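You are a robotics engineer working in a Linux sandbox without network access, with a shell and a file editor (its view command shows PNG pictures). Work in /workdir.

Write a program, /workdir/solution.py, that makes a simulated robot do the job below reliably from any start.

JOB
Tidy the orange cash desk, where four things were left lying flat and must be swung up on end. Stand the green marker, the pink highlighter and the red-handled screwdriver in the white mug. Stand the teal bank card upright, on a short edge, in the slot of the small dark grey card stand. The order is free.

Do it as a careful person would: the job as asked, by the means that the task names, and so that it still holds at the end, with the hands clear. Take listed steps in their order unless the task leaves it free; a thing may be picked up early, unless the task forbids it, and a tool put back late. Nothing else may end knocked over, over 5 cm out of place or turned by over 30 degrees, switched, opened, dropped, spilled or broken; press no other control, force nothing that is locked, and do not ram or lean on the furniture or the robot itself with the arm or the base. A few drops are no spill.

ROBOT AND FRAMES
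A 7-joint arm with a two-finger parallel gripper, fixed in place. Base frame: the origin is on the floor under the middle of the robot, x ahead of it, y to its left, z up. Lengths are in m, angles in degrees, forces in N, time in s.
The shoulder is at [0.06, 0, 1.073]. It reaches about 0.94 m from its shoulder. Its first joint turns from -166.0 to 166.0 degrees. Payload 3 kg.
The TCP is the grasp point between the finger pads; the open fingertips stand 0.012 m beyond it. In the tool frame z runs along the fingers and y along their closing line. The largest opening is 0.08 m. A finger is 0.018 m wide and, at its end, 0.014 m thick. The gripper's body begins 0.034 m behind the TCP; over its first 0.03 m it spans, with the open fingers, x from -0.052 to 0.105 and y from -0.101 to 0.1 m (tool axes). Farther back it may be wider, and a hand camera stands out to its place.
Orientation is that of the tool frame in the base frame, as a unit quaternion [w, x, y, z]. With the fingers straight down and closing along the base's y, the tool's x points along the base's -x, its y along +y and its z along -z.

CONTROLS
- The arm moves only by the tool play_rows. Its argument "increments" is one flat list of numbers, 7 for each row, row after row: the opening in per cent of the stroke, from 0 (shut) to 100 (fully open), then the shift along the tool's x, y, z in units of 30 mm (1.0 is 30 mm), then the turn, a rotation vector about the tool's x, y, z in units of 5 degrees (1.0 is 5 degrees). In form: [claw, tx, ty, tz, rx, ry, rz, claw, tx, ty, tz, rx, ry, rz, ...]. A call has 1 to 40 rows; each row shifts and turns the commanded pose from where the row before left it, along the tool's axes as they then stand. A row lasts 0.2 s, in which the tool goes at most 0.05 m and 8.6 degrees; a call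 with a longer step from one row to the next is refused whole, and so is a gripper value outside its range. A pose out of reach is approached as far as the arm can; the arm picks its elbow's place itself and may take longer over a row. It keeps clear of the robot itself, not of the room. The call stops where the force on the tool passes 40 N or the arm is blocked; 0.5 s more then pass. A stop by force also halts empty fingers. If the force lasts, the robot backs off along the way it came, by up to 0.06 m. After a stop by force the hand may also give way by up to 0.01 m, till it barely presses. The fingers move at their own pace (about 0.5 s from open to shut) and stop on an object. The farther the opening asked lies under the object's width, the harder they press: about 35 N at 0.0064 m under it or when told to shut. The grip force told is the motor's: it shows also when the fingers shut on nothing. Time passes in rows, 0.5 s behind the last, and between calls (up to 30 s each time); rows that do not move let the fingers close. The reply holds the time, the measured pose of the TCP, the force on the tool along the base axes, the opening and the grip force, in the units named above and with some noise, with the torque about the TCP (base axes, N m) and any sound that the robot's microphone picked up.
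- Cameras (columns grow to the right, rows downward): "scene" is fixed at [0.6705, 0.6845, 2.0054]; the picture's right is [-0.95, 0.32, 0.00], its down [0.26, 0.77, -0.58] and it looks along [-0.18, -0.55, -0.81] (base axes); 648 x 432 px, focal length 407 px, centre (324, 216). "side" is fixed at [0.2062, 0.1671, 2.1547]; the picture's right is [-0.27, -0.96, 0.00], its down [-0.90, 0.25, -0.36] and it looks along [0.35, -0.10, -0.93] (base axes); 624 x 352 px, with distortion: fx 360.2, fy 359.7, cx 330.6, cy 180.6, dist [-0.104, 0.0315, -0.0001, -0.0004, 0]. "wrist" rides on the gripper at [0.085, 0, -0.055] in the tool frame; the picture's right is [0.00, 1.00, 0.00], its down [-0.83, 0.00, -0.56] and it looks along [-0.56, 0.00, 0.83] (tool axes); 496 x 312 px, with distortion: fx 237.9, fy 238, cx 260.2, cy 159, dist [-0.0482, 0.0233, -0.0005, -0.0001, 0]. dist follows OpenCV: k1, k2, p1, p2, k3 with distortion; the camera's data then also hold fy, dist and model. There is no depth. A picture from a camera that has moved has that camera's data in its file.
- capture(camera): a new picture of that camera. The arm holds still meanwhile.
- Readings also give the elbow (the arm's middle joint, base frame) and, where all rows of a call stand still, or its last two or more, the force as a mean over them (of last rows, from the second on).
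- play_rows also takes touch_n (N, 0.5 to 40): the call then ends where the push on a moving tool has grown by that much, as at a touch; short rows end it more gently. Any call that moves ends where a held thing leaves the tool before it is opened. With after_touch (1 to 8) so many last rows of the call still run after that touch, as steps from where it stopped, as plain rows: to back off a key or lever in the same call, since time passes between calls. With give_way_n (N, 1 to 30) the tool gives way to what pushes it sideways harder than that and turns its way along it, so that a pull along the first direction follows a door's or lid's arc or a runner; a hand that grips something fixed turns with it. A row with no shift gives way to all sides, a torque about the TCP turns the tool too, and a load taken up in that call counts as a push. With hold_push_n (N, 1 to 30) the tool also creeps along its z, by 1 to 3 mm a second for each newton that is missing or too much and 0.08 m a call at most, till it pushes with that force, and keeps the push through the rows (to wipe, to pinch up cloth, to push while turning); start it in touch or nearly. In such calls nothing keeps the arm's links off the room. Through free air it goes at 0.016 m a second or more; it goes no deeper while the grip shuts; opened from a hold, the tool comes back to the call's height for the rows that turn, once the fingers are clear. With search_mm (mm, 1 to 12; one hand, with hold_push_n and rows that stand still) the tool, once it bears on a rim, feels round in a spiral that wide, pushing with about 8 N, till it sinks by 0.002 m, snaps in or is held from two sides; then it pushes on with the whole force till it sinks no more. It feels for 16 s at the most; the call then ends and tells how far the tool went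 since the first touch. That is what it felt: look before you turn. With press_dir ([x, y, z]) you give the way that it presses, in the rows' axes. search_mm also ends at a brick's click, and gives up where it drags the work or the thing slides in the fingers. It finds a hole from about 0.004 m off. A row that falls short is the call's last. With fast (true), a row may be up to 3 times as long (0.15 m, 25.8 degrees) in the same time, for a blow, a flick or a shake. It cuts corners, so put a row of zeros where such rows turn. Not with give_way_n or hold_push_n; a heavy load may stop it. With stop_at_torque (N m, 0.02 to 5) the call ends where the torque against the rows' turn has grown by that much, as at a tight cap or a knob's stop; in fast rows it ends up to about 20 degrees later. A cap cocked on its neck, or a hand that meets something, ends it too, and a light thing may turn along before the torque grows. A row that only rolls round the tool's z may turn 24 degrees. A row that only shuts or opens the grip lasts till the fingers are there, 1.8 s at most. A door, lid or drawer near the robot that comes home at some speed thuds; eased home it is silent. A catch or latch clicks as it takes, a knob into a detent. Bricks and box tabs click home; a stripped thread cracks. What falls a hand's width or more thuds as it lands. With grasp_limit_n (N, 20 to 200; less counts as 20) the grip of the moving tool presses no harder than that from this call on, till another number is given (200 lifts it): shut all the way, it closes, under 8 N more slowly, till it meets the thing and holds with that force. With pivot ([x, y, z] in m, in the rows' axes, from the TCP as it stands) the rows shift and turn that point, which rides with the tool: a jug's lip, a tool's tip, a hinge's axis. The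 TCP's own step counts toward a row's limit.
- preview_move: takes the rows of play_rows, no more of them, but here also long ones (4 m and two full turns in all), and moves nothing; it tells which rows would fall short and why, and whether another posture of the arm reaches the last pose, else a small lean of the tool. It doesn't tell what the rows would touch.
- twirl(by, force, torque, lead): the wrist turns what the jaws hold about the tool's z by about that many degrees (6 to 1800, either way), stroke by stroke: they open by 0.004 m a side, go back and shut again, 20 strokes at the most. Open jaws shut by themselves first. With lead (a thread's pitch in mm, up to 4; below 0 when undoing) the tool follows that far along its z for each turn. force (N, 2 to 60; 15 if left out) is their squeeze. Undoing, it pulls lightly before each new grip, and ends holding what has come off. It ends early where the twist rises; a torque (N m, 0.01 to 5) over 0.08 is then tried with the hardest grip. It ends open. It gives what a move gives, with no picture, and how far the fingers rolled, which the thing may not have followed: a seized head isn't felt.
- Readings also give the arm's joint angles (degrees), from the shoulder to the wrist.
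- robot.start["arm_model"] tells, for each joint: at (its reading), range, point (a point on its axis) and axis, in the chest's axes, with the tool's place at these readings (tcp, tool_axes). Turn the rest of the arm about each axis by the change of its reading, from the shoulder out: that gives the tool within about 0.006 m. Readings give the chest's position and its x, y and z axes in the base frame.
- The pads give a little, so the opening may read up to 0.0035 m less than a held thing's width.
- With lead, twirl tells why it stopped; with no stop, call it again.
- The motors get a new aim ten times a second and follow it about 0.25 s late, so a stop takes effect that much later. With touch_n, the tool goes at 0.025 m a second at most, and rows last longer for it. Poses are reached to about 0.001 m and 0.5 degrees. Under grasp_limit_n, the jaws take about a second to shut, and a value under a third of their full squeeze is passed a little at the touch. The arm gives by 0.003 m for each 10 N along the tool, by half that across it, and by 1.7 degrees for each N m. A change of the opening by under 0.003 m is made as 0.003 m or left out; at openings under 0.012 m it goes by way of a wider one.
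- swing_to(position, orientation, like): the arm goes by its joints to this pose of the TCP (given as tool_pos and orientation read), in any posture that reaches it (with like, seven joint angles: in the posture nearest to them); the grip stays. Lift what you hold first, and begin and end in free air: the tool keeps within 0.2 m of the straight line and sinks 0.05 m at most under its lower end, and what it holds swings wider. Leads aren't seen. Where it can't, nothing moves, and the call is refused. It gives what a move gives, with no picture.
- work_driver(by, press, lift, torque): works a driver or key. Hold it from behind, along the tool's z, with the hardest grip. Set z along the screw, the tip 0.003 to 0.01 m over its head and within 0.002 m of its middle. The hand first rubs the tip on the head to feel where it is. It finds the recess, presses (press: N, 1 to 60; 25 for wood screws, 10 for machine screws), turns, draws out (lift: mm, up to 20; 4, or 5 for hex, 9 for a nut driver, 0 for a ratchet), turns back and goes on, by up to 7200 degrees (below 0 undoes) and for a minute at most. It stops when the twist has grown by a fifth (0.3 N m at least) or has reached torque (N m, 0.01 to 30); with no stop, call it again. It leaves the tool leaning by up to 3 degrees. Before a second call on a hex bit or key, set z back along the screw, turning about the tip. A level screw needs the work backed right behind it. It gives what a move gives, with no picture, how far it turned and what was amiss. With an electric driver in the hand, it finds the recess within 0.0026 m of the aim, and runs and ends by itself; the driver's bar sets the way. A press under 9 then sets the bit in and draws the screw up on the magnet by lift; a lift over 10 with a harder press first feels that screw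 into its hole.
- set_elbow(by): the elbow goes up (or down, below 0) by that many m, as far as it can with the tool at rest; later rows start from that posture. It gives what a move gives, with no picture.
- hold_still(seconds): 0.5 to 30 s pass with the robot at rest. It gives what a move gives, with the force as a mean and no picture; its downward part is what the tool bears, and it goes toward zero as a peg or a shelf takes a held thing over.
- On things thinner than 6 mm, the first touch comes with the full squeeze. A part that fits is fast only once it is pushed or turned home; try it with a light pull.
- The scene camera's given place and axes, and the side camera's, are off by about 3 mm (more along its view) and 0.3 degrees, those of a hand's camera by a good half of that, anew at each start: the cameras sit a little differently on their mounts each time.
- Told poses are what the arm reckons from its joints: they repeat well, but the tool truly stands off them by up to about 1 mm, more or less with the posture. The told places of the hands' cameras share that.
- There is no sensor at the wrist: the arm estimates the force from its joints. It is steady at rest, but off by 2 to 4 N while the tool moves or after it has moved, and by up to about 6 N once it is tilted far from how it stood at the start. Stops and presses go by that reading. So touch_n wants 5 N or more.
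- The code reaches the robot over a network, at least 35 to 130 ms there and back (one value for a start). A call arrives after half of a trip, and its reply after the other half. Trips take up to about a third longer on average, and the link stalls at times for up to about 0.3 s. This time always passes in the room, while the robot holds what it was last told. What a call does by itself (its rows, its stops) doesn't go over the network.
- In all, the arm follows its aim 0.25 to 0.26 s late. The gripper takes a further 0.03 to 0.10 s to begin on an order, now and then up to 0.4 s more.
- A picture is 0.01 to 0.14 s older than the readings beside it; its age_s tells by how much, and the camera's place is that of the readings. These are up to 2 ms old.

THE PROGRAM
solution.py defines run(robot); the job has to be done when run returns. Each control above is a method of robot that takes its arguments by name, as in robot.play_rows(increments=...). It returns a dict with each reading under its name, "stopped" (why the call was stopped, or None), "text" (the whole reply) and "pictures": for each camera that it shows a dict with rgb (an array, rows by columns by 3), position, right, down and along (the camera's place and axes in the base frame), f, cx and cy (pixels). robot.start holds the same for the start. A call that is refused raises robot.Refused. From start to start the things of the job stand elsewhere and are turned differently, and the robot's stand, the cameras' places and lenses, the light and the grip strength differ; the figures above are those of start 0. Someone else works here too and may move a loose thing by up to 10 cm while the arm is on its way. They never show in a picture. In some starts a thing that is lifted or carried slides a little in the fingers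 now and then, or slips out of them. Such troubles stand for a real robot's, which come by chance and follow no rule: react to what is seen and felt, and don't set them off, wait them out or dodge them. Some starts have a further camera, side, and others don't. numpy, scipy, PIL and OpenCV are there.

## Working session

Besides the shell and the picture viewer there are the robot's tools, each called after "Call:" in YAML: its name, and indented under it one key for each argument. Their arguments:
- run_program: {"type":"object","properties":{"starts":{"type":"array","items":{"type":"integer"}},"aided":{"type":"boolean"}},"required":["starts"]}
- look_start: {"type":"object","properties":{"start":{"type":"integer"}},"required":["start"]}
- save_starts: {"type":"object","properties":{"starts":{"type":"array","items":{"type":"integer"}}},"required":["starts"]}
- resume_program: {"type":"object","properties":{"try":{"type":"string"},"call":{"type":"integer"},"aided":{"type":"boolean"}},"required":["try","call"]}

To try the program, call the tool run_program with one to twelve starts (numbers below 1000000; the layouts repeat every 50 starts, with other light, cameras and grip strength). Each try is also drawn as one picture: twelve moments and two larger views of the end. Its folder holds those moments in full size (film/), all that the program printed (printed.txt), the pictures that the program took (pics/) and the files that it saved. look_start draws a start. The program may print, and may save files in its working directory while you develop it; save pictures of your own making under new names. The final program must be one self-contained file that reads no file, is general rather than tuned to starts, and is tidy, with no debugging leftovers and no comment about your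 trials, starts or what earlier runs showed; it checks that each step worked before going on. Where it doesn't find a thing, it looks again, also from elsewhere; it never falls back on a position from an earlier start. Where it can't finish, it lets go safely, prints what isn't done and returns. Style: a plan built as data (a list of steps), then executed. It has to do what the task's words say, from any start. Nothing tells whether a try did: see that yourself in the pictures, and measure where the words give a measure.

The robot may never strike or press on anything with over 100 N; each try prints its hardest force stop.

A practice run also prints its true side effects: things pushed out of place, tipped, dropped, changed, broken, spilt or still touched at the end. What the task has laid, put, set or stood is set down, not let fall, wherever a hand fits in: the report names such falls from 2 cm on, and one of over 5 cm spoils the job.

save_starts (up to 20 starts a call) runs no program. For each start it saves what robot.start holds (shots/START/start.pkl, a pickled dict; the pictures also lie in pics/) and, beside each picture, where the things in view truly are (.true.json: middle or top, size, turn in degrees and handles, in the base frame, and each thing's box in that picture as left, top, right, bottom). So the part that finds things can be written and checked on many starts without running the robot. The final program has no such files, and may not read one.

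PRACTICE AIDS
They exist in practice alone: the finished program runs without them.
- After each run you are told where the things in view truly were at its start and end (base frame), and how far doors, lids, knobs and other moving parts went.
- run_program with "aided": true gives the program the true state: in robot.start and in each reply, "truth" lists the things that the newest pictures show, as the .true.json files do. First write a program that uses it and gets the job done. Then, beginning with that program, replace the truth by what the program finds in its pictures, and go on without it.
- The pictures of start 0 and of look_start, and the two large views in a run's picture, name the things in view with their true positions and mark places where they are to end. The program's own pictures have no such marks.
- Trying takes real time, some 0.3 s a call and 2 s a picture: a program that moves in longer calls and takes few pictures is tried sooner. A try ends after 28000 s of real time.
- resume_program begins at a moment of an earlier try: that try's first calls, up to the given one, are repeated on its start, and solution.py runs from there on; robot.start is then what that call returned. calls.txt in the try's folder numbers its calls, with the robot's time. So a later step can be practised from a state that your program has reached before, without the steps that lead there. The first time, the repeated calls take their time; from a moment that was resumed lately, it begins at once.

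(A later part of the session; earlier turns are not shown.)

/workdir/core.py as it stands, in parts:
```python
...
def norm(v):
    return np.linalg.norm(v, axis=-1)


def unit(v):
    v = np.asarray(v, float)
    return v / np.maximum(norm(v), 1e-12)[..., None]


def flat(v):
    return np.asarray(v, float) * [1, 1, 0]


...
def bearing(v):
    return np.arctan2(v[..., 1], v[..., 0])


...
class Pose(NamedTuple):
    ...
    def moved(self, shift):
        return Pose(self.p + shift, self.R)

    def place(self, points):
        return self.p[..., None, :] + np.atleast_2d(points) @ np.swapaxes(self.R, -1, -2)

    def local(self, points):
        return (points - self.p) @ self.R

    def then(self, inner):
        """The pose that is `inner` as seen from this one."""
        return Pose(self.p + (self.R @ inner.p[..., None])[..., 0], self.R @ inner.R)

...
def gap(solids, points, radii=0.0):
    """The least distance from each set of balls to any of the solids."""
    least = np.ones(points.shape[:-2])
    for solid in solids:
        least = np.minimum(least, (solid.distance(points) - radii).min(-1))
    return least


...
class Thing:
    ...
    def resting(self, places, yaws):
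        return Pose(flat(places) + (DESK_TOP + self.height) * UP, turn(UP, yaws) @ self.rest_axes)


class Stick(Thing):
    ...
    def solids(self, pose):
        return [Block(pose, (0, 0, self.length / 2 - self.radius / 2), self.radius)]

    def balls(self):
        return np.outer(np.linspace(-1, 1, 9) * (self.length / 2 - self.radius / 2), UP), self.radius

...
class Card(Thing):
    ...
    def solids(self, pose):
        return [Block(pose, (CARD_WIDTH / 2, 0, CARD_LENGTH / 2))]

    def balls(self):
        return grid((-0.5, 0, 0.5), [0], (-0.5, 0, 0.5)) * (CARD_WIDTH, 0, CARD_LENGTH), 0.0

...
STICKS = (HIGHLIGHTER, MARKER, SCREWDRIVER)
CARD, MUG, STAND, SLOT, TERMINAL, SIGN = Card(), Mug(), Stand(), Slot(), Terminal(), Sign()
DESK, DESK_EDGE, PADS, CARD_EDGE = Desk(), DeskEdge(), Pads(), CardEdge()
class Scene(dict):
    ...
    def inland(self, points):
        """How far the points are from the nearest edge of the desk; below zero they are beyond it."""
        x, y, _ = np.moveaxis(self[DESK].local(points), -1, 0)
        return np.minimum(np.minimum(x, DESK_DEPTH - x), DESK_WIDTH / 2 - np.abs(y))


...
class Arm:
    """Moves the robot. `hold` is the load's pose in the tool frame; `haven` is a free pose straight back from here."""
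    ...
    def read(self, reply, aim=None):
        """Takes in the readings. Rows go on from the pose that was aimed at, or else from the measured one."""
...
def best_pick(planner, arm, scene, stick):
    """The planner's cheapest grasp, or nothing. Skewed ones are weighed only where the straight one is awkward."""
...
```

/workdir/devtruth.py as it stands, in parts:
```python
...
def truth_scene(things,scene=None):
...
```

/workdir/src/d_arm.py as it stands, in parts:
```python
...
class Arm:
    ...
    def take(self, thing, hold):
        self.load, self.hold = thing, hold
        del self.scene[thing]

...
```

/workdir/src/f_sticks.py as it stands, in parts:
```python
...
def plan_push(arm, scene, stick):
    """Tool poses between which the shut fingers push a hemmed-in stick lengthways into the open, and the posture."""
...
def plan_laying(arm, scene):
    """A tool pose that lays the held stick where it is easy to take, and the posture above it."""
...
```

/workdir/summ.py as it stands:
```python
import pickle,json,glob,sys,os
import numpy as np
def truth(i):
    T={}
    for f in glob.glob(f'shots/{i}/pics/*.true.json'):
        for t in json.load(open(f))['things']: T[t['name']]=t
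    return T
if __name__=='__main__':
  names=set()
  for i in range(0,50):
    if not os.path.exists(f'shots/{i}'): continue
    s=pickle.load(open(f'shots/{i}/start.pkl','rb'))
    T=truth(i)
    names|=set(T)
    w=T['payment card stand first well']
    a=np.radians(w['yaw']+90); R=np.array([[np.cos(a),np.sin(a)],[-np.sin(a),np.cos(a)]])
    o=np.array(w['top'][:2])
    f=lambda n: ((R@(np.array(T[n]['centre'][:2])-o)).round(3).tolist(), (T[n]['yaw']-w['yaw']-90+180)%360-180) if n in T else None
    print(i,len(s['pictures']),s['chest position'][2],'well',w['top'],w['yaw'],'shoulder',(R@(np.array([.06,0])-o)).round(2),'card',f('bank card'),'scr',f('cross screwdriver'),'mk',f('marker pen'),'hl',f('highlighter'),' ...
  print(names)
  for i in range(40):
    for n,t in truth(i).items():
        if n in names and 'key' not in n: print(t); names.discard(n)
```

```bash
cd /workdir && nproc && free -g && cat > t_plan.py <<'EOF'
import pickle,time,sys
exec(open('core.py').read()); exec(open('devtruth.py').read())
from summ import truth
np.set_printoptions(suppress=True,linewidth=200,precision=3)
class R: pass
def load(i):
    r=R(); r.start=pickle.load(open(f'shots/{i}/start.pkl','rb'))
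    sc=truth_scene(truth(i).values()); return Arm(r,sc),sc
if __name__=='__main__':
  for i in map(int,sys.argv[1:]):
    arm,sc=load(i); out=[]
    for s in STICKS:
        if s not in sc or MUG not in sc: out.append('-'); continue
        t=time.time(); p=best_pick(plan_end_pick,arm,sc,s)
        out.append('None' if p is None else '%.1f o%.0f t%.0f q4 %.0f %.0fs'%(p.cost,p.opening*1000,np.degrees(np.arcsin(p.tool.R[2,0])),np.degrees(p.posture[3]),time.time()-t))
        sc.pop(s)
    print(i,' | '.join(out),flush=True)
EOF
export OMP_NUM_THREADS=1 OPENBLAS_NUM_THREADS=1; seq 0 39 | xargs -P $(nproc) -n 5 python3 t_plan.py | sort -n
```

```text
2
               total        used        free      shared  buff/cache   available
Mem:               3           0           3           0           0           3
Swap:              0           0           0
0 2.2 o29 t-1 q4 48 2s | 0.4 o30 t20 q4 102 2s | 2.1 o27 t-1 q4 113 2s
1 0.7 o29 t30 q4 65 2s | 0.4 o30 t20 q4 97 2s | 2.1 o27 t-1 q4 117 2s
2 0.5 o29 t20 q4 80 2s | 0.1 o30 t30 q4 91 2s | 1.8 o27 t-1 q4 117 2s
3 1.0 o29 t20 q4 113 2s | 0.1 o30 t38 q4 85 2s | 1.8 o27 t-1 q4 111 2s
4 0.6 o29 t20 q4 81 2s | -0.0 o30 t38 q4 85 2s | 1.6 o27 t-1 q4 120 2s
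5 0.5 o29 t20 q4 67 2s | 0.2 o30 t20 q4 117 2s | 1.9 o27 t-1 q4 121 2s
6 2.8 o61 t38 q4 52 3s | 0.1 o30 t30 q4 72 3s | 1.6 o27 t-1 q4 99 2s
7 0.6 o29 t20 q4 74 2s | 0.0 o30 t30 q4 98 2s | 1.6 o27 t-1 q4 122 2s
8 0.5 o29 t30 q4 118 2s | 1.0 o30 t-10 q4 108 2s | 1.5 o27 t-1 q4 121 2s
9 1.9 o29 t20 q4 101 2s | 0.9 o30 t-20 q4 120 2s | 2.2 o27 t-1 q4 117 2s
10 2.8 o29 t10 q4 93 2s | 0.5 o30 t20 q4 46 3s | 1.9 o27 t-1 q4 111 2s
11 0.6 o29 t30 q4 72 2s | 0.4 o30 t20 q4 116 2s | 1.5 o27 t-1 q4 122 2s
12 0.9 o29 t20 q4 84 2s | 0.6 o30 t-20 q4 136 2s | 2.0 o27 t-1 q4 120 1s
13 1.2 o29 t-20 q4 76 2s | 0.2 o30 t20 q4 117 2s | 1.7 o27 t-1 q4 111 2s
14 0.8 o29 t30 q4 100 2s | 0.2 o30 t38 q4 66 2s | 1.7 o27 t-1 q4 122 2s
15 0.6 o29 t20 q4 49 2s | 0.6 o30 t20 q4 96 2s | 2.2 o27 t-10 q4 127 2s
16 0.8 o29 t-20 q4 48 2s | 0.2 o30 t30 q4 97 2s | 1.8 o27 t-1 q4 112 2s
17 0.7 o29 t38 q4 55 3s | 0.1 o30 t30 q4 130 2s | 1.4 o27 t-1 q4 111 2s
18 2.5 o29 t-1 q4 50 2s | 0.5 o30 t38 q4 121 2s | 1.5 o27 t-1 q4 121 2s
19 0.8 o29 t-20 q4 83 2s | 0.0 o30 t30 q4 102 2s | 1.3 o27 t-1 q4 108 1s
20 0.8 o29 t30 q4 97 2s | 0.4 o30 t20 q4 91 2s | 1.9 o27 t-1 q4 111 2s
21 0.6 o29 t30 q4 63 2s | 0.0 o30 t30 q4 98 3s | 1.4 o27 t-1 q4 122 2s
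22 0.8 o29 t30 q4 78 2s | 0.8 o30 t30 q4 105 2s | 2.0 o27 t-1 q4 112 2s
23 1.3 o29 t20 q4 104 2s | 0.8 o30 t20 q4 101 2s | 2.4 o27 t-1 q4 103 2s
24 0.6 o29 t20 q4 69 2s | 0.2 o30 t30 q4 122 2s | 2.0 o27 t-1 q4 121 2s
25 0.9 o29 t20 q4 110 2s | 0.1 o30 t30 q4 62 2s | 2.0 o27 t-1 q4 113 2s
26 0.9 o29 t20 q4 81 2s | 0.4 o30 t20 q4 97 2s | 2.1 o27 t-1 q4 117 2s
27 0.6 o29 t30 q4 93 2s | 1.1 o30 t20 q4 148 2s | 2.0 o27 t-1 q4 123 1s
28 0.6 o29 t38 q4 121 2s | 0.1 o30 t38 q4 130 2s | 1.5 o27 t-10 q4 121 2s
29 0.5 o29 t20 q4 95 2s | 0.2 o30 t38 q4 125 2s | 1.9 o27 t10 q4 129 1s
30 1.9 o29 t-20 q4 105 3s | 1.3 o30 t38 q4 87 3s | 1.9 o27 t-1 q4 102 2s
31 1.4 o29 t-10 q4 115 2s | 0.1 o30 t30 q4 92 2s | 1.7 o27 t-10 q4 121 2s
32 0.6 o29 t20 q4 53 2s | 0.7 o30 t-20 q4 115 2s | 1.8 o27 t-1 q4 112 2s
33 1.2 o29 t-20 q4 69 2s | 0.9 o30 t20 q4 54 2s | 2.3 o27 t-1 q4 102 2s
34 0.5 o29 t30 q4 88 2s | 0.1 o30 t30 q4 68 2s | 1.8 o27 t-1 q4 102 1s
35 0.8 o29 t30 q4 113 2s | 0.1 o30 t30 q4 79 2s | 1.7 o27 t-1 q4 114 2s
36 1.2 o29 t-20 q4 100 2s | 0.3 o30 t20 q4 101 2s | 2.2 o27 t-1 q4 120 2s
37 0.6 o29 t30 q4 66 2s | 0.3 o30 t20 q4 62 2s | 1.8 o27 t-10 q4 124 2s
38 0.5 o29 t30 q4 66 2s | 0.3 o30 t30 q4 132 2s | 1.5 o27 t-1 q4 112 2s
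39 1.8 o29 t-10 q4 109 2s | 1.1 o30 t20 q4 84 2s | 2.4 o27 t-1 q4 111 2s
```

```bash
cd /workdir && cat > t_mc.py <<'EOF'
from t_plan import *
rng=np.random.default_rng(int(sys.argv[1]))
for n in range(int(sys.argv[2])):
    i=rng.integers(40); arm,sc=load(i); s=STICKS[rng.integers(3)]
    if MUG not in sc or s not in sc: continue
    for o in STICKS:
        if o is not s: sc.pop(o,None)
    near=n%2
    while True:
        pose=s.resting(sc[DESK].place(rng.uniform((0.02,-0.45,0),(0.58,0.45,0)))[0],rng.uniform(-np.pi,np.pi))
        g=gap(sc.solids(but=[s,DESK,CARD]),pose.place(s.balls()[0]),s.radius)
        if g>0 and (g<0.003 or not near) and sc.inland(pose.place(s.balls()[0])).min()>0: break
    sc[s]=pose; out=[f'{i} {s.colour} g{g*1000:.0f} r{norm(flat(pose.p-arm.model.shoulder)):.2f}',str(sc[DESK].local(pose.p)[:2])]
    try:
        for k in range(3):
            p=best_pick(plan_end_pick,arm,sc,s)
            if p: out.append('END %.1f o%.0f'%(p.cost,p.opening*1000)); break
            p=best_pick(plan_any_pick,arm,sc,s)
            if p:
                arm.take(s,p.hold); t,q=plan_laying(arm,sc); L=t.then(p.hold); sc[s]=s.resting(L.p,bearing(L.R[:,2])); arm.load=None
                out.append('any+lay z%.4f tz%.2f'%(L.p[2],t.R[2,2]))
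            else:
                a,b,q=plan_push(arm,sc,s); d=b.p-a.p; sc[s]=sc[s].moved(d-0.008*unit(d)); out.append('push %.0f'%(norm(d)*1000))
        else: out.append('FAIL')
    except Setback as e: out.append('FAIL '+str(e))
    print(' | '.join(out),flush=True)
EOF
export OMP_NUM_THREADS=1 OPENBLAS_NUM_THREADS=1; (python3 t_mc.py 1 70 > v/mc1.txt & python3 t_mc.py 2 70 > v/mc2.txt; wait); cat v/mc?.txt | grep -c . ; cat v/mc?.txt | grep -E "FAIL|any|push"
```

```text
140
34 green g3 r0.87 | [0.462 0.002] | FAIL found no way to get at the green marker
11 pink g1 r0.57 | [ 0.298 -0.288] | any+lay z1.1183 tz-0.97 | END 0.5 o29
1 red g17 r0.42 | [ 0.111 -0.137] | push 138 | END 2.0 o27
32 green g1 r0.82 | [ 0.497 -0.314] | FAIL found no way to get at the green marker
35 pink g1 r0.72 | [0.187 0.293] | any+lay z1.1183 tz-1.00 | END 0.7 o29
29 red g1 r0.36 | [ 0.078 -0.32 ] | any+lay z1.1173 tz-1.00 | END 0.2 o27
26 red g61 r0.97 | [0.39  0.397] | FAIL found no way to get at the red-handled screwdriver
29 red g2 r0.54 | [ 0.255 -0.104] | any+lay z1.1173 tz-0.97 | END 1.0 o27
13 red g260 r0.99 | [0.526 0.255] | FAIL found no way to get at the red-handled screwdriver
39 green g2 r0.91 | [0.411 0.272] | FAIL found no way to get at the green marker
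13 red g177 r0.87 | [0.398 0.231] | FAIL found no way to get at the red-handled screwdriver
25 pink g194 r1.00 | [0.526 0.316] | FAIL found no way to get at the pink highlighter
28 green g3 r0.70 | [0.328 0.05 ] | any+lay z1.1190 tz-1.00 | END 0.4 o30
31 red g213 r1.03 | [0.552 0.322] | FAIL found no way to get at the red-handled screwdriver
27 green g1 r0.88 | [0.519 0.177] | FAIL found no way to get at the green marker
27 red g5 r0.88 | [0.53  0.144] | FAIL found no way to get at the red-handled screwdriver
37 green g2 r0.86 | [0.303 0.322] | FAIL found no way to get at the green marker
3 green g198 r1.05 | [0.55  0.327] | FAIL found no way to get at the green marker
12 red g1 r0.54 | [ 0.272 -0.275] | push 45 | any+lay z1.1173 tz-0.97 | END 0.2 o27
9 red g1 r0.83 | [0.455 0.117] | push 39 | FAIL found no way to get at the red-handled screwdriver
21 red g0 r0.82 | [ 0.515 -0.436] | FAIL found no way to get at the red-handled screwdriver
33 red g197 r0.97 | [0.529 0.095] | FAIL found no way to get at the red-handled screwdriver
10 red g1 r0.64 | [ 0.306 -0.131] | any+lay z1.1173 tz-0.97 | END 0.9 o27
6 red g0 r0.76 | [0.296 0.058] | any+lay z1.1173 tz-0.71 | END 0.2 o27
18 pink g3 r0.84 | [0.366 0.289] | FAIL found no way to get at the pink highlighter
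22 red g40 r0.94 | [0.381 0.366] | FAIL found no way to get at the red-handled screwdriver
31 pink g0 r0.38 | [ 0.05  -0.306] | any+lay z1.1183 tz-0.97 | END 0.6 o29
16 green g24 r0.89 | [0.398 0.255] | FAIL found no way to get at the green marker
7 red g55 r0.83 | [0.495 0.113] | FAIL found no way to get at the red-handled screwdriver
22 red g1 r0.84 | [0.302 0.302] | push 51 | FAIL found no way to get at the red-handled screwdriver
9 red g32 r0.85 | [0.35  0.296] | any+lay z1.1173 tz-0.71 | END 1.0 o27
32 red g1 r0.56 | [ 0.239 -0.281] | push 48 | any+lay z1.1173 tz-0.97 | END 0.8 o27
34 red g2 r0.88 | [ 0.51  -0.268] | FAIL found no way to get at the red-handled screwdriver
1 green g22 r0.84 | [0.402 0.223] | FAIL found no way to get at the green marker
13 green g1 r0.86 | [ 0.523 -0.435] | FAIL found no way to get at the green marker
16 green g2 r0.87 | [0.481 0.083] | push 39 | FAIL found no way to get at the green marker
35 red g1 r0.86 | [ 0.522 -0.4  ] | FAIL found no way to get at the red-handled screwdriver
4 pink g29 r0.78 | [ 0.509 -0.346] | FAIL found no way to get at the pink highlighter
1 pink g1 r0.41 | [ 0.109 -0.149] | FAIL found no way to get at the pink highlighter
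15 green g138 r0.95 | [0.471 0.402] | FAIL found no way to get at the green marker
32 red g1 r0.85 | [ 0.521 -0.386] | FAIL found no way to get at the red-handled screwdriver
10 pink g0 r0.44 | [ 0.114 -0.312] | push 46 | push 117 | END 0.5 o29
1 green g15 r0.96 | [0.522 0.259] | FAIL found no way to get at the green marker
39 green g3 r0.93 | [0.394 0.331] | FAIL found no way to get at the green marker
6 red g209 r0.99 | [0.451 0.244] | FAIL found no way to get at the red-handled screwdriver
13 red g2 r0.70 | [0.278 0.099] | any+lay z1.1173 tz-0.97 | END 0.2 o27
14 pink g145 r0.90 | [0.41  0.373] | FAIL found no way to get at the pink highlighter
30 green g2 r0.76 | [ 0.375 -0.406] | push 107 | END 1.6 o30
16 pink g3 r0.80 | [0.356 0.156] | push 135 | END 1.6 o29
36 red g1 r0.90 | [0.558 0.138] | FAIL found no way to get at the red-handled screwdriver
12 pink g1 r0.68 | [ 0.367 -0.022] | push 109 | any+lay z1.1183 tz-0.97 | END 0.5 o29
1 red g2 r0.83 | [0.426 0.158] | FAIL found no way to get at the red-handled screwdriver
24 green g1 r0.81 | [0.312 0.362] | any+lay z1.1190 tz-0.87 | END 0.2 o30
18 red g77 r0.80 | [0.175 0.396] | any+lay z1.1173 tz-0.71 | END 0.6 o27
34 pink g0 r0.89 | [ 0.512 -0.381] | FAIL found no way to get at the pink highlighter
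14 red g19 r0.70 | [0.126 0.363] | any+lay z1.1173 tz-1.00 | END 0.4 o27
15 red g3 r0.82 | [ 0.512 -0.345] | FAIL found no way to get at the red-handled screwdriver
24 green g1 r0.90 | [0.424 0.375] | FAIL found no way to get at the green marker
3 pink g2 r0.93 | [0.323 0.402] | FAIL found no way to get at the pink highlighter
39 red g3 r0.98 | [0.397 0.395] | FAIL found no way to get at the red-handled screwdriver
10 red g64 r0.93 | [0.564 0.021] | FAIL found no way to get at the red-handled screwdriver
20 pink g3 r0.85 | [0.437 0.112] | any+lay z1.1183 tz-0.71 | END 0.6 o29
3 red g2 r0.37 | [ 0.045 -0.338] | any+lay z1.1173 tz-0.97 | END 0.3 o27
```

Call:
run_program:
  starts: [1,2,3,4,5,6,7,8]
  aided: true

```text
start 1: the program ran to its end; ended at 114 s after 54 calls; force stops 0; side effects: highlighter is still touched; picture: runs/013_start1/film.png
truly, at the start (base frame, m): marker pen middle [0.095, 0.472, 1.119], turned 43.0 degrees; mug middle [0.323, 0.81, 1.157], turned 120.0 degrees; highlighter middle [0.484, 0.512, 1.118], turned -45.0 degrees; cross screwdriver middle [0.328, 0.462, 1.117], turned -45.0 degrees; bank card middle [0.037, 0.511, 1.11], turned -45.0 degrees; payment card stand first well top [0.428, 0.209, 1.122], turned -45.0 degrees; card terminal clear key middle [0.266, 0.296, 1.153], slid to -0.0 (shut 0.0, open 0.003); card terminal seven key middle [0.284, 0.314, 1.153], slid to -0.0 (shut 0.0, open 0.003); card terminal four key middle [0.303, 0.332, 1.153], slid to -0.0 (shut 0.0, open 0.003); card terminal zero key middle [0.284, 0.277, 1.153], slid to -0.0 (shut 0.0, open 0.003); card terminal eight key middle [0.303, 0.296, 1.153], slid to -0.0 (shut 0.0, open 0.003); card terminal one key middle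 [0.321, 0.351, 1.153], slid to -0.0 (shut 0.0, open 0.003); card terminal five key middle [0.321, 0.314, 1.153], slid to -0.0 (shut 0.0, open 0.003); card terminal enter key middle [0.303, 0.259, 1.153], slid to -0.0 (shut 0.0, open 0.003); card terminal two key middle [0.339, 0.332, 1.153], slid to -0.0 (shut 0.0, open 0.003); card terminal nine key middle [0.321, 0.277, 1.153], slid to -0.0 (shut 0.0, open 0.003)
truly, at the end (base frame, m): marker pen middle [0.095, 0.472, 1.119], turned 43.0 degrees; mug middle [0.323, 0.81, 1.157], turned 120.0 degrees; highlighter middle [0.484, 0.511, 1.178], turned -43.0 degrees; cross screwdriver middle [0.328, 0.462, 1.117], turned -45.0 degrees; bank card middle [0.037, 0.511, 1.11], turned -45.0 degrees; payment card stand first well top [0.428, 0.209, 1.122], turned -45.0 degrees; pay sign middle [0.64, 0.421, 1.153], turned -45.0 degrees; card terminal one key middle [0.321, 0.351, 1.153], slid to -0.0 (shut 0.0, open 0.003); card terminal middle [0.343, 0.336, 1.141], turned -45.0 degrees; card terminal two key middle [0.339, 0.332, 1.153], slid to -0.0 (shut 0.0, open 0.003); card terminal three key middle [0.358, 0.314, 1.153], slid to -0.0 (shut 0.0, open 0.003); card terminal four key middle [0.303, 0.332, 1.153], slid to -0.0 (shut 0.0, open 0.003); card terminal five key middle [0.321, 0.314, 1.153], slid to -0.0 (shut 0.0, open 0.003); card terminal six key middle [0.339, 0.296, 1.153], slid to -0.0 (shut 0.0, open 0.003); card terminal seven key middle [0.284, 0.314, 1.153], slid to -0.0 (shut 0.0, open 0.003); card terminal eight key middle [0.303, 0.296, 1.153], slid to -0.0 (shut 0.0, open 0.003)
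truly, parts that move: card terminal clear key slides from 0 (shut) to 3 (open) mm: -0 at the start, -0 to -0 on the way, -0 at the end; card terminal seven key slides from 0 (shut) to 3 (open) mm: -0 at the start, -0 to -0 on the way, -0 at the end; card terminal four key slides from 0 (shut) to 3 (open) mm: -0 at the start, -0 to -0 on the way, -0 at the end; card terminal zero key slides from 0 (shut) to 3 (open) mm: -0 at the start, -0 to -0 on the way, -0 at the end; card terminal eight key slides from 0 (shut) to 3 (open) mm: -0 at the start, -0 to -0 on the way, -0 at the end; card terminal one key slides from 0 (shut) to 3 (open) mm: -0 at the start, -0 to -0 on the way, -0 at the end; card terminal five key slides from 0 (shut) to 3 (open) mm: -0 at the start, -0 to -0 on the way, -0 at the end; card terminal enter key slides from 0 (shut) to 3 (open) mm: -0 at the start, -0 to -0 on the way, -0 at the end

start 2: the program ran to its end; ended at 103 s after 51 calls; force stops 0; side effects: highlighter is still touched; picture: runs/013_start2/film.png
truly, at the start (base frame, m): marker pen middle [0.283, 0.628, 1.119], turned 3.0 degrees; mug middle [0.257, 0.826, 1.157], turned 92.0 degrees; highlighter middle [0.425, 0.59, 1.118], turned 125.0 degrees; cross screwdriver middle [0.328, 0.462, 1.117], turned -45.0 degrees; bank card middle [0.037, 0.511, 1.11], turned -45.0 degrees; payment card stand first well top [0.428, 0.209, 1.122], turned -45.0 degrees; card terminal seven key middle [0.284, 0.314, 1.153], slid to -0.0 (shut 0.0, open 0.003); card terminal four key middle [0.303, 0.332, 1.153], slid to -0.0 (shut 0.0, open 0.003); card terminal clear key middle [0.266, 0.296, 1.153], slid to -0.0 (shut 0.0, open 0.003); card terminal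 eight key middle [0.303, 0.296, 1.153], slid to -0.0 (shut 0.0, open 0.003); card terminal five key middle [0.321, 0.314, 1.153], slid to -0.0 (shut 0.0, open 0.003); card terminal one key middle [0.321, 0.351, 1.153], slid to -0.0 (shut 0.0, open 0.003); card terminal zero key middle [0.284, 0.277, 1.153], slid to -0.0 (shut 0.0, open 0.003); card terminal two key middle [0.339, 0.332, 1.153], slid to -0.0 (shut 0.0, open 0.003); card terminal nine key middle [0.321, 0.277, 1.153], slid to -0.0 (shut 0.0, open 0.003); card terminal six key middle [0.339, 0.296, 1.153], slid to -0.0 (shut 0.0, open 0.003)
truly, at the end (base frame, m): marker pen middle [0.283, 0.628, 1.119], turned 3.0 degrees; mug middle [0.257, 0.826, 1.157], turned 92.0 degrees; highlighter middle [0.462, 0.513, 1.178], turned 124.0 degrees; cross screwdriver middle [0.328, 0.462, 1.117], turned -45.0 degrees; bank card middle [0.037, 0.511, 1.11], turned -45.0 degrees; payment card stand first well top [0.428, 0.209, 1.122], turned -45.0 degrees; card terminal one key middle [0.321, 0.351, 1.153], slid to -0.0 (shut 0.0, open 0.003); card terminal middle [0.343, 0.336, 1.141], turned -45.0 degrees; card terminal two key middle [0.339, 0.332, 1.153], slid to -0.0 (shut 0.0, open 0.003); pay sign middle [0.64, 0.421, 1.153], turned -45.0 degrees; card terminal three key middle [0.358, 0.314, 1.153], slid to -0.0 (shut 0.0, open 0.003); card terminal four key middle [0.303, 0.332, 1.153], slid to -0.0 (shut 0.0, open 0.003); card terminal five key middle [0.321, 0.314, 1.153], slid to -0.0 (shut 0.0, open 0.003); card terminal six key middle [0.339, 0.296, 1.153], slid to -0.0 (shut 0.0, open 0.003); card terminal seven key middle [0.284, 0.314, 1.153], slid to -0.0 (shut 0.0, open 0.003); card terminal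 eight key middle [0.303, 0.296, 1.153], slid to -0.0 (shut 0.0, open 0.003)
truly, parts that move: card terminal seven key slides from 0 (shut) to 3 (open) mm: -0 at the start, -0 to -0 on the way, -0 at the end; card terminal four key slides from 0 (shut) to 3 (open) mm: -0 at the start, -0 to -0 on the way, -0 at the end; card terminal clear key slides from 0 (shut) to 3 (open) mm: -0 at the start, -0 to -0 on the way, -0 at the end; card terminal eight key slides from 0 (shut) to 3 (open) mm: -0 at the start, -0 to -0 on the way, -0 at the end; card terminal five key slides from 0 (shut) to 3 (open) mm: -0 at the start, -0 to -0 on the way, -0 at the end; card terminal one key slides from 0 (shut) to 3 (open) mm: -0 at the start, -0 to -0 on the way, -0 at the end; card terminal zero key slides from 0 (shut) to 3 (open) mm: -0 at the start, -0 to -0 on the way, -0 at the end; card terminal two key slides from 0 (shut) to 3 (open) mm: -0 at the start, -0 to -0 on the way, -0 at the end

start 3: the program ran to its end; ended at 77 s after 35 calls; force stops 0; side effects: highlighter is still touched; picture: runs/013_start3/film.png
truly, at the start (base frame, m): marker pen middle [0.429, 0.224, 1.119], turned 42.0 degrees; mug middle [0.679, 0.556, 1.157], turned 53.0 degrees; highlighter middle [0.534, 0.449, 1.118], turned -138.0 degrees; cross screwdriver middle [0.609, 0.145, 1.117], turned -90.0 degrees; bank card middle [0.437, 0.385, 1.11], turned -90.0 degrees; payment card stand first well top [0.5, -0.105, 1.122], turned -90.0 degrees; card terminal enter key middle [0.447, 0.019, 1.153], slid to -0.0 (shut 0.0, open 0.003); card terminal nine key middle [0.473, 0.019, 1.153], slid to -0.0 (shut 0.0, open 0.003); payment card stand middle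 [0.5, -0.105, 1.131], turned -90.0 degrees; card terminal zero key middle [0.447, 0.045, 1.153], slid to -0.0 (shut 0.0, open 0.003); card terminal six key middle [0.499, 0.019, 1.153], slid to -0.0 (shut 0.0, open 0.003); card terminal eight key middle [0.473, 0.045, 1.153], slid to -0.0 (shut 0.0, open 0.003); card terminal three key middle [0.525, 0.019, 1.153], slid to -0.0 (shut 0.0, open 0.003); card terminal five key middle [0.499, 0.045, 1.153], slid to -0.0 (shut 0.0, open 0.003); card terminal clear key middle [0.447, 0.071, 1.153], slid to -0.0 (shut 0.0, open 0.003); card terminal seven key middle [0.473, 0.071, 1.153], slid to -0.0 (shut 0.0, open 0.003)
truly, at the end (base frame, m): marker pen middle [0.429, 0.224, 1.119], turned 42.0 degrees; mug middle [0.679, 0.556, 1.157], turned 53.0 degrees; highlighter middle [0.534, 0.449, 1.178], turned -138.0 degrees; cross screwdriver middle [0.609, 0.145, 1.117], turned -90.0 degrees; bank card middle [0.437, 0.385, 1.11], turned -90.0 degrees; payment card stand first well top [0.5, -0.105, 1.122], turned -90.0 degrees; card terminal four key middle [0.499, 0.071, 1.153], slid to -0.0 (shut 0.0, open 0.003); card terminal seven key middle [0.473, 0.071, 1.153], slid to -0.0 (shut 0.0, open 0.003); card terminal one key middle [0.525, 0.071, 1.153], slid to -0.0 (shut 0.0, open 0.003); card terminal clear key middle [0.447, 0.071, 1.153], slid to -0.0 (shut 0.0, open 0.003); card terminal five key middle [0.499, 0.045, 1.153], slid to -0.0 (shut 0.0, open 0.003); card terminal eight key middle [0.473, 0.045, 1.153], slid to -0.0 (shut 0.0, open 0.003); card terminal two key middle [0.525, 0.045, 1.153], slid to -0.0 (shut 0.0, open 0.003); card terminal zero key middle [0.447, 0.045, 1.153], slid to -0.0 (shut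 0.0, open 0.003); card terminal middle [0.53, 0.045, 1.141], turned -90.0 degrees; card terminal six key middle [0.499, 0.019, 1.153], slid to -0.0 (shut 0.0, open 0.003)
truly, parts that move: card terminal enter key slides from 0 (shut) to 3 (open) mm: -0 at the start, -0 to -0 on the way, -0 at the end; card terminal nine key slides from 0 (shut) to 3 (open) mm: -0 at the start, -0 to -0 on the way, -0 at the end; card terminal zero key slides from 0 (shut) to 3 (open) mm: -0 at the start, -0 to -0 on the way, -0 at the end; card terminal six key slides from 0 (shut) to 3 (open) mm: -0 at the start, -0 to -0 on the way, -0 at the end; card terminal eight key slides from 0 (shut) to 3 (open) mm: -0 at the start, -0 to -0 on the way, -0 at the end; card terminal three key slides from 0 (shut) to 3 (open) mm: -0 at the start, -0 to -0 on the way, -0 at the end; card terminal five key slides from 0 (shut) to 3 (open) mm: -0 at the start, -0 to -0 on the way, -0 at the end; card terminal clear key slides from 0 (shut) to 3 (open) mm: -0 at the start, -0 to -0 on the way, -0 at the end

start 4: the program ran to its end; ended at 93 s after 46 calls; force stops 0; side effects: highlighter is still touched; picture: runs/013_start4/film.png
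truly, at the start (base frame, m): marker pen middle [0.375, 0.29, 1.119], turned 40.0 degrees; mug middle [0.673, 0.367, 1.157], turned 162.0 degrees; highlighter middle [0.489, 0.363, 1.118], turned 97.0 degrees; cross screwdriver middle [0.559, 0.145, 1.117], turned -90.0 degrees; bank card middle [0.387, 0.385, 1.11], turned -90.0 degrees; payment card stand first well top [0.45, -0.105, 1.122], turned -90.0 degrees; card terminal enter key middle [0.397, 0.019, 1.153], slid to -0.0 (shut 0.0, open 0.003); card terminal zero key middle [0.397, 0.045, 1.153], slid to -0.0 (shut 0.0, open 0.003); card terminal clear key middle [0.397, 0.071, 1.153], slid to -0.0 (shut 0.0, open 0.003); card terminal nine key middle [0.423, 0.019, 1.153], slid to -0.0 (shut 0.0, open 0.003); card terminal eight key middle [0.423, 0.045, 1.153], slid to -0.0 (shut 0.0, open 0.003); card terminal seven key middle [0.423, 0.071, 1.153], slid to -0.0 (shut 0.0, open 0.003); card terminal six key middle [0.449, 0.019, 1.153], slid to -0.0 (shut 0.0, open 0.003); card terminal five key middle [0.449, 0.045, 1.153], slid to -0.0 (shut 0.0, open 0.003); card terminal four key middle [0.449, 0.071, 1.153], slid to -0.0 (shut 0.0, open 0.003); card terminal three key middle [0.475, 0.019, 1.153], slid to -0.0 (shut 0.0, open 0.003)
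truly, at the end (base frame, m): marker pen middle [0.375, 0.29, 1.119], turned 40.0 degrees; mug middle [0.673, 0.367, 1.157], turned 162.0 degrees; highlighter middle [0.581, 0.357, 1.178], turned 82.0 degrees; cross screwdriver middle [0.559, 0.145, 1.117], turned -90.0 degrees; bank card middle [0.387, 0.385, 1.11], turned -90.0 degrees; payment card stand first well top [0.45, -0.105, 1.122], turned -90.0 degrees; card terminal one key middle [0.475, 0.071, 1.153], slid to -0.0 (shut 0.0, open 0.003); card terminal four key middle [0.449, 0.071, 1.153], slid to -0.0 (shut 0.0, open 0.003); card terminal seven key middle [0.423, 0.071, 1.153], slid to -0.0 (shut 0.0, open 0.003); card terminal two key middle [0.475, 0.045, 1.153], slid to -0.0 (shut 0.0, open 0.003); card terminal middle [0.48, 0.045, 1.141], turned -90.0 degrees; card terminal five key middle [0.449, 0.045, 1.153], slid to -0.0 (shut 0.0, open 0.003); card terminal clear key middle [0.397, 0.071, 1.153], slid to -0.0 (shut 0.0, open 0.003); card terminal eight key middle [0.423, 0.045, 1.153], slid to -0.0 (shut 0.0, open 0.003); card terminal three key middle [0.475, 0.019, 1.153], slid to -0.0 (shut 0.0, open 0.003); card terminal six key middle [0.449, 0.019, 1.153], slid to -0.0 (shut 0.0, open 0.003)
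truly, parts that move: card terminal enter key slides from 0 (shut) to 3 (open) mm: -0 at the start, -0 to -0 on the way, -0 at the end; card terminal zero key slides from 0 (shut) to 3 (open) mm: -0 at the start, -0 to -0 on the way, -0 at the end; card terminal clear key slides from 0 (shut) to 3 (open) mm: -0 at the start, -0 to -0 on the way, -0 at the end; card terminal nine key slides from 0 (shut) to 3 (open) mm: -0 at the start, -0 to -0 on the way, -0 at the end; card terminal eight key slides from 0 (shut) to 3 (open) mm: -0 at the start, -0 to -0 on the way, -0 at the end; card terminal seven key slides from 0 (shut) to 3 (open) mm: -0 at the start, -0 to -0 on the way, -0 at the end; card terminal six key slides from 0 (shut) to 3 (open) mm: -0 at the start, -0 to -0 on the way, -0 at the end; card terminal five key slides from 0 (shut) to 3 (open) mm: -0 at the start, -0 to -0 on the way, -0 at the end

start 5: the program ran to its end; ended at 97 s after 39 calls; force stops 0; side effects: highlighter is still touched; picture: runs/013_start5/film.png
truly, at the start (base frame, m): marker pen middle [0.456, -0.134, 1.119], turned 48.0 degrees; mug middle [0.817, -0.383, 1.157], turned 30.0 degrees; highlighter middle [0.564, -0.247, 1.118], turned 128.0 degrees; cross screwdriver middle [0.462, -0.328, 1.117], turned -135.0 degrees; bank card middle [0.511, -0.037, 1.11], turned -135.0 degrees; payment card stand first well top [0.209, -0.428, 1.122], turned -135.0 degrees; card terminal clear key middle [0.296, -0.266, 1.153], slid to -0.0 (shut 0.0, open 0.003); card terminal seven key middle [0.314, -0.284, 1.153], slid to -0.0 (shut 0.0, open 0.003); card terminal four key middle [0.332, -0.303, 1.153], slid to -0.0 (shut 0.0, open 0.003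); card terminal zero key middle [0.277, -0.284, 1.153], slid to -0.0 (shut 0.0, open 0.003); card terminal one key middle [0.351, -0.321, 1.153], slid to -0.0 (shut 0.0, open 0.003); card terminal eight key middle [0.296, -0.303, 1.153], slid to -0.0 (shut 0.0, open 0.003); card terminal five key middle [0.314, -0.321, 1.153], slid to -0.0 (shut 0.0, open 0.003); card terminal enter key middle [0.259, -0.303, 1.153], slid to -0.0 (shut 0.0, open 0.003); card terminal two key middle [0.332, -0.339, 1.153], slid to -0.0 (shut 0.0, open 0.003); card terminal nine key middle [0.277, -0.321, 1.153], slid to -0.0 (shut 0.0, open 0.003)
truly, at the end (base frame, m): marker pen middle [0.456, -0.134, 1.119], turned 48.0 degrees; mug middle [0.817, -0.383, 1.157], turned 30.0 degrees; highlighter middle [0.564, -0.247, 1.178], turned 129.0 degrees; cross screwdriver middle [0.462, -0.328, 1.117], turned -135.0 degrees; payment card stand first well top [0.209, -0.428, 1.122], turned -135.0 degrees; card terminal one key middle [0.351, -0.321, 1.153], slid to -0.0 (shut 0.0, open 0.003); card terminal four key middle [0.332, -0.303, 1.153], slid to -0.0 (shut 0.0, open 0.003); card terminal middle [0.336, -0.343, 1.141], turned -135.0 degrees; card terminal two key middle [0.332, -0.339, 1.153], slid to -0.0 (shut 0.0, open 0.003); card terminal seven key middle [0.314, -0.284, 1.153], slid to -0.0 (shut 0.0, open 0.003); card terminal five key middle [0.314, -0.321, 1.153], slid to -0.0 (shut 0.0, open 0.003); card terminal three key middle [0.314, -0.358, 1.153], slid to -0.0 (shut 0.0, open 0.003); cash desk upper drawer middle [0.691, -0.387, 0.926], slid to 0.0 (shut 0.0, open 0.328); card terminal eight key middle [0.296, -0.303, 1.153], slid to -0.0 (shut 0.0, open 0.003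); card terminal clear key middle [0.296, -0.266, 1.153], slid to -0.0 (shut 0.0, open 0.003); card terminal six key middle [0.296, -0.339, 1.153], slid to -0.0 (shut 0.0, open 0.003)
truly, parts that move: card terminal clear key slides from 0 (shut) to 3 (open) mm: -0 at the start, -0 to -0 on the way, -0 at the end; card terminal seven key slides from 0 (shut) to 3 (open) mm: -0 at the start, -0 to -0 on the way, -0 at the end; card terminal four key slides from 0 (shut) to 3 (open) mm: -0 at the start, -0 to -0 on the way, -0 at the end; card terminal zero key slides from 0 (shut) to 3 (open) mm: -0 at the start, -0 to -0 on the way, -0 at the end; card terminal one key slides from 0 (shut) to 3 (open) mm: -0 at the start, -0 to -0 on the way, -0 at the end; card terminal eight key slides from 0 (shut) to 3 (open) mm: -0 at the start, -0 to -0 on the way, -0 at the end; card terminal five key slides from 0 (shut) to 3 (open) mm: -0 at the start, -0 to -0 on the way, -0 at the end; card terminal enter key slides from 0 (shut) to 3 (open) mm: -0 at the start, -0 to -0 on the way, -0 at the end

start 6: the program ran to its end; ended at 78 s after 38 calls; force stops 0; side effects: highlighter is still touched; picture: runs/013_start6/film.png
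truly, at the start (base frame, m): marker pen middle [0.504, 0.28, 1.119], turned -2.0 degrees; mug middle [0.744, 0.285, 1.157], turned 83.0 degrees; highlighter middle [0.721, 0.429, 1.118], turned 117.0 degrees; cross screwdriver middle [0.659, 0.195, 1.117], turned -90.0 degrees; bank card middle [0.487, 0.435, 1.11], turned -90.0 degrees; payment card stand first well top [0.55, -0.055, 1.122], turned -90.0 degrees; card terminal enter key middle [0.497, 0.069, 1.153], slid to -0.0 (shut 0.0, open 0.003); payment card stand middle [0.55, -0.055, 1.131], turned -90.0 degrees; card terminal nine key middle [0.523, 0.069, 1.153], slid to -0.0 (shut 0.0, open 0.003); card terminal zero key middle [0.497, 0.095, 1.153], slid to -0.0 (shut 0.0, open 0.003); card terminal six key middle [0.549, 0.069, 1.153], slid to -0.0 (shut 0.0, open 0.003); card terminal eight key middle [0.523, 0.095, 1.153], slid to -0.0 (shut 0.0, open 0.003); card terminal clear key middle [0.497, 0.121, 1.153], slid to -0.0 (shut 0.0, open 0.003); card terminal five key middle [0.549, 0.095, 1.153], slid to -0.0 (shut 0.0, open 0.003); card terminal three key middle [0.575, 0.069, 1.153], slid to -0.0 (shut 0.0, open 0.003); card terminal seven key middle [0.523, 0.121, 1.153], slid to -0.0 (shut 0.0, open 0.003)
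truly, at the end (base frame, m): marker pen middle [0.504, 0.28, 1.119], turned -2.0 degrees; mug middle [0.822, 0.268, 1.157], turned 90.0 degrees; highlighter middle [0.754, 0.449, 1.177], turned 158.0 degrees; cross screwdriver middle [0.659, 0.195, 1.117], turned -90.0 degrees; bank card middle [0.487, 0.435, 1.11], turned -90.0 degrees; payment card stand first well top [0.55, -0.055, 1.122], turned -90.0 degrees; card terminal one key middle [0.575, 0.121, 1.153], slid to -0.0 (shut 0.0, open 0.003); card terminal four key middle [0.549, 0.121, 1.153], slid to -0.0 (shut 0.0, open 0.003); card terminal seven key middle [0.523, 0.121, 1.153], slid to -0.0 (shut 0.0, open 0.003); card terminal two key middle [0.575, 0.095, 1.153], slid to -0.0 (shut 0.0, open 0.003); card terminal middle [0.58, 0.095, 1.141], turned -90.0 degrees; card terminal clear key middle [0.497, 0.121, 1.153], slid to -0.0 (shut 0.0, open 0.003); card terminal five key middle [0.549, 0.095, 1.153], slid to -0.0 (shut 0.0, open 0.003); card terminal eight key middle [0.523, 0.095, 1.153], slid to -0.0 (shut 0.0, open 0.003); card terminal three key middle [0.575, 0.069, 1.153], slid to -0.0 (shut 0.0, open 0.003); card terminal zero key middle [0.497, 0.095, 1.153], slid to -0.0 (shut 0.0, open 0.003)
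truly, parts that move: card terminal enter key slides from 0 (shut) to 3 (open) mm: -0 at the start, -0 to -0 on the way, -0 at the end; card terminal nine key slides from 0 (shut) to 3 (open) mm: -0 at the start, -0 to -0 on the way, -0 at the end; card terminal zero key slides from 0 (shut) to 3 (open) mm: -0 at the start, -0 to -0 on the way, -0 at the end; card terminal six key slides from 0 (shut) to 3 (open) mm: -0 at the start, -0 to -0 on the way, -0 at the end; card terminal eight key slides from 0 (shut) to 3 (open) mm: -0 at the start, -0 to -0 on the way, -0 at the end; card terminal clear key slides from 0 (shut) to 3 (open) mm: -0 at the start, -0 to -0 on the way, -0 at the end; card terminal five key slides from 0 (shut) to 3 (open) mm: -0 at the start, -0 to -0 on the way, -0 at the end; card terminal three key slides from 0 (shut) to 3 (open) mm: -0 at the start, -0 to -0 on the way, -0 at the end

start 7: the program ran to its end; ended at 75 s after 30 calls; force stops 0; side effects: highlighter is still touched; picture: runs/013_start7/film.png
truly, at the start (base frame, m): marker pen middle [0.375, 0.256, 1.119], turned 35.0 degrees; mug middle [0.747, 0.258, 1.157], turned -15.0 degrees; highlighter middle [0.706, 0.102, 1.118], turned 101.0 degrees; cross screwdriver middle [0.559, 0.095, 1.117], turned -90.0 degrees; bank card middle [0.387, 0.335, 1.11], turned -90.0 degrees; payment card stand first well top [0.45, -0.155, 1.122], turned -90.0 degrees; card terminal clear key middle [0.397, 0.021, 1.153], slid to -0.0 (shut 0.0, open 0.003); card terminal seven key middle [0.423, 0.021, 1.153], slid to -0.0 (shut 0.0, open 0.003); card terminal four key middle [0.449, 0.021, 1.153], slid to -0.0 (shut 0.0, open 0.003); card terminal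 zero key middle [0.397, -0.005, 1.153], slid to -0.0 (shut 0.0, open 0.003); card terminal one key middle [0.475, 0.021, 1.153], slid to -0.0 (shut 0.0, open 0.003); card terminal eight key middle [0.423, -0.005, 1.153], slid to -0.0 (shut 0.0, open 0.003); card terminal five key middle [0.449, -0.005, 1.153], slid to -0.0 (shut 0.0, open 0.003); card terminal enter key middle [0.397, -0.031, 1.153], slid to -0.0 (shut 0.0, open 0.003); card terminal two key middle [0.475, -0.005, 1.153], slid to -0.0 (shut 0.0, open 0.003); card terminal nine key middle [0.423, -0.031, 1.153], slid to -0.0 (shut 0.0, open 0.003)
truly, at the end (base frame, m): marker pen middle [0.375, 0.256, 1.119], turned 35.0 degrees; mug middle [0.747, 0.258, 1.157], turned -15.0 degrees; highlighter middle [0.706, 0.102, 1.178], turned 101.0 degrees; cross screwdriver middle [0.559, 0.095, 1.117], turned -90.0 degrees; bank card middle [0.387, 0.335, 1.11], turned -90.0 degrees; payment card stand first well top [0.45, -0.155, 1.122], turned -90.0 degrees; pay sign middle [0.75, -0.155, 1.153], turned -90.0 degrees; card terminal one key middle [0.475, 0.021, 1.153], slid to -0.0 (shut 0.0, open 0.003); card terminal middle [0.48, -0.005, 1.141], turned -90.0 degrees; card terminal two key middle [0.475, -0.005, 1.153], slid to -0.0 (shut 0.0, open 0.003); card terminal three key middle [0.475, -0.031, 1.153], slid to -0.0 (shut 0.0, open 0.003); card terminal four key middle [0.449, 0.021, 1.153], slid to -0.0 (shut 0.0, open 0.003); card terminal five key middle [0.449, -0.005, 1.153], slid to -0.0 (shut 0.0, open 0.003); card terminal six key middle [0.449, -0.031, 1.153], slid to -0.0 (shut 0.0, open 0.003); card terminal seven key middle [0.423, 0.021, 1.153], slid to -0.0 (shut 0.0, open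 0.003); card terminal eight key middle [0.423, -0.005, 1.153], slid to -0.0 (shut 0.0, open 0.003)
truly, parts that move: card terminal clear key slides from 0 (shut) to 3 (open) mm: -0 at the start, -0 to -0 on the way, -0 at the end; card terminal seven key slides from 0 (shut) to 3 (open) mm: -0 at the start, -0 to -0 on the way, -0 at the end; card terminal four key slides from 0 (shut) to 3 (open) mm: -0 at the start, -0 to -0 on the way, -0 at the end; card terminal zero key slides from 0 (shut) to 3 (open) mm: -0 at the start, -0 to -0 on the way, -0 at the end; card terminal one key slides from 0 (shut) to 3 (open) mm: -0 at the start, -0 to -0 on the way, -0 at the end; card terminal eight key slides from 0 (shut) to 3 (open) mm: -0 at the start, -0 to -0 on the way, -0 at the end; card terminal five key slides from 0 (shut) to 3 (open) mm: -0 at the start, -0 to -0 on the way, -0 at the end; card terminal enter key slides from 0 (shut) to 3 (open) mm: -0 at the start, -0 to -0 on the way, -0 at the end

start 8: the program ran to its end; ended at 75 s after 32 calls; force stops 0; side effects: highlighter is still touched; picture: runs/013_start8/film.png
truly, at the start (base frame, m): marker pen middle [0.643, 0.229, 1.119], turned -146.0 degrees; mug middle [0.667, 0.419, 1.157], turned 152.0 degrees; highlighter middle [0.446, 0.268, 1.118], turned -53.0 degrees; cross screwdriver middle [0.559, 0.145, 1.117], turned -90.0 degrees; bank card middle [0.387, 0.385, 1.11], turned -90.0 degrees; payment card stand first well top [0.45, -0.105, 1.122], turned -90.0 degrees; card terminal three key middle [0.475, 0.019, 1.153], slid to -0.0 (shut 0.0, open 0.003); card terminal six key middle [0.449, 0.019, 1.153], slid to -0.0 (shut 0.0, open 0.003);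 card terminal nine key middle [0.423, 0.019, 1.153], slid to -0.0 (shut 0.0, open 0.003); payment card stand middle [0.45, -0.105, 1.131], turned -90.0 degrees; card terminal enter key middle [0.397, 0.019, 1.153], slid to -0.0 (shut 0.0, open 0.003); card terminal two key middle [0.475, 0.045, 1.153], slid to -0.0 (shut 0.0, open 0.003); card terminal five key middle [0.449, 0.045, 1.153], slid to -0.0 (shut 0.0, open 0.003); card terminal eight key middle [0.423, 0.045, 1.153], slid to -0.0 (shut 0.0, open 0.003); card terminal zero key middle [0.397, 0.045, 1.153], slid to -0.0 (shut 0.0, open 0.003); card terminal one key middle [0.475, 0.071, 1.153], slid to -0.0 (shut 0.0, open 0.003)
truly, at the end (base frame, m): marker pen middle [0.643, 0.229, 1.119], turned -146.0 degrees; mug middle [0.667, 0.419, 1.157], turned 152.0 degrees; highlighter middle [0.439, 0.265, 1.178], turned -52.0 degrees; cross screwdriver middle [0.559, 0.145, 1.117], turned -90.0 degrees; bank card middle [0.387, 0.385, 1.11], turned -90.0 degrees; payment card stand first well top [0.45, -0.105, 1.122], turned -90.0 degrees; card terminal one key middle [0.475, 0.071, 1.153], slid to -0.0 (shut 0.0, open 0.003); card terminal four key middle [0.449, 0.071, 1.153], slid to -0.0 (shut 0.0, open 0.003); card terminal seven key middle [0.423, 0.071, 1.153], slid to -0.0 (shut 0.0, open 0.003); card terminal clear key middle [0.397, 0.071, 1.153], slid to -0.0 (shut 0.0, open 0.003); card terminal two key middle [0.475, 0.045, 1.153], slid to -0.0 (shut 0.0, open 0.003); card terminal five key middle [0.449, 0.045, 1.153], slid to -0.0 (shut 0.0, open 0.003); card terminal middle [0.48, 0.045, 1.141], turned -90.0 degrees; card terminal eight key middle [0.423, 0.045, 1.153], slid to -0.0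 (shut 0.0, open 0.003); card terminal zero key middle [0.397, 0.045, 1.153], slid to -0.0 (shut 0.0, open 0.003); card terminal three key middle [0.475, 0.019, 1.153], slid to -0.0 (shut 0.0, open 0.003)
truly, parts that move: card terminal three key slides from 0 (shut) to 3 (open) mm: -0 at the start, -0 to -0 on the way, -0 at the end; card terminal six key slides from 0 (shut) to 3 (open) mm: -0 at the start, -0 to -0 on the way, -0 at the end; card terminal nine key slides from 0 (shut) to 3 (open) mm: -0 at the start, -0 to -0 on the way, -0 at the end; card terminal enter key slides from 0 (shut) to 3 (open) mm: -0 at the start, -0 to -0 on the way, -0 at the end; card terminal two key slides from 0 (shut) to 3 (open) mm: -0 at the start, -0 to -0 on the way, -0 at the end; card terminal five key slides from 0 (shut) to 3 (open) mm: -0 at the start, -0 to -0 on the way, -0 at the end; card terminal eight key slides from 0 (shut) to 3 (open) mm: -0 at the start, -0 to -0 on the way, -0 at the end; card terminal zero key slides from 0 (shut) to 3 (open) mm: -0 at the start, -0 to -0 on the way, -0 at the end
```

```bash
cd /workdir && tail -12 runs/013_start7/out.txt; grep -h -A1 "survey" runs/013_start*/out.txt | grep err | cut -c1-200
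```

```text
    step.action(job, step.thing)
    ~~~~~~~~~~~^^^^^^^^^^^^^^^^^
  File "solution.py", line 1662, in g
    r=f(*a,**k)
  File "solution.py", line 1386, in pick_up
    return self.grasp(stick, pick)
           ~~~~~~~~~~^^^^^^^^^^^^^
  File "solution.py", line 1663, in g
    if after: after(r,*a)
              ~~~~~^^^^^^
TypeError: run.<locals>.<lambda>() missing 1 required positional argument: 'q'
END 75.0 [('green', [1.11, 1.128], 0), ('cool', [1.11, 1.205], 0), ('pink', [1.11, 1.127], 0), ('red', [1.109, 1.125], 90), ('teal', [1.11, 1.111], 90), ('dark', [1.11, 1.152], 0)]
    [-0.9 -0.2  0.5] orange de  card term  white mug err [ 0 -2  0] card stan err [-1  0  0] sign  teal bank err [1 0 0] pink high err [ 1 -3  0] green mar err [-1 -1  0] red-handl err [-1 -1  0]
    [2.3 1.2 0.9] orange de  card term  white mug err [0 0 0] card stan err [-1  0  0] sign  teal bank err [0 1 0] pink high err [-2  1  0] green mar err [-1  1  0] red-handl err [-1 -1  0]
    [ 3.3  1.7 -0.9] orange de  card term  white mug err [-1  0  0] card stan err [-3  0  0] sign  teal bank err [0 0 0] pink high err [-1 -1  0] green mar err [-2 -1  0] red-handl err [-1  0  0]
    [1.7 1.3 1.3] orange de  card term  white mug err [ 0 -1  0] card stan err [-1 -1  0] sign  teal bank err [2 0 0] pink high err [1 2 0] green mar err [-1 -1  0] red-handl err [ 1 -2  0]
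    [ 2.1 -0.9 -0.6] orange de  card term  white mug err [0 1 0] card stan  sign  teal bank err [0 0 0] pink high err [0 0 0] green mar err [0 1 0] red-handl err [1 0 0]
    [ 1.5 -0.8 -0.2] orange de  card term  white mug err [0 0 0] card stan err [1 0 0] sign  teal bank err [-1  1  0] pink high err [-1  1  0] green mar err [-1  2  0] red-handl err [-1  0  0]
    [ 2.4 -0.6 -3. ] orange de  card term  white mug err [-2 -2  0] card stan err [-1 -1  0] sign  teal bank err [ 1 -2  0] pink high err [-1 -1  0] green mar err [-1 -1  0] red-handl err [-1 -1  0]
    [-2.   3.1  0.8] orange de  card term  white mug err [-3  0  0] card stan err [-4  3  0] sign  teal bank err [-4  0  0] pink high err [-2 -1  0] green mar err [-1 -1  0] red-handl err [-5 -1  0]
```

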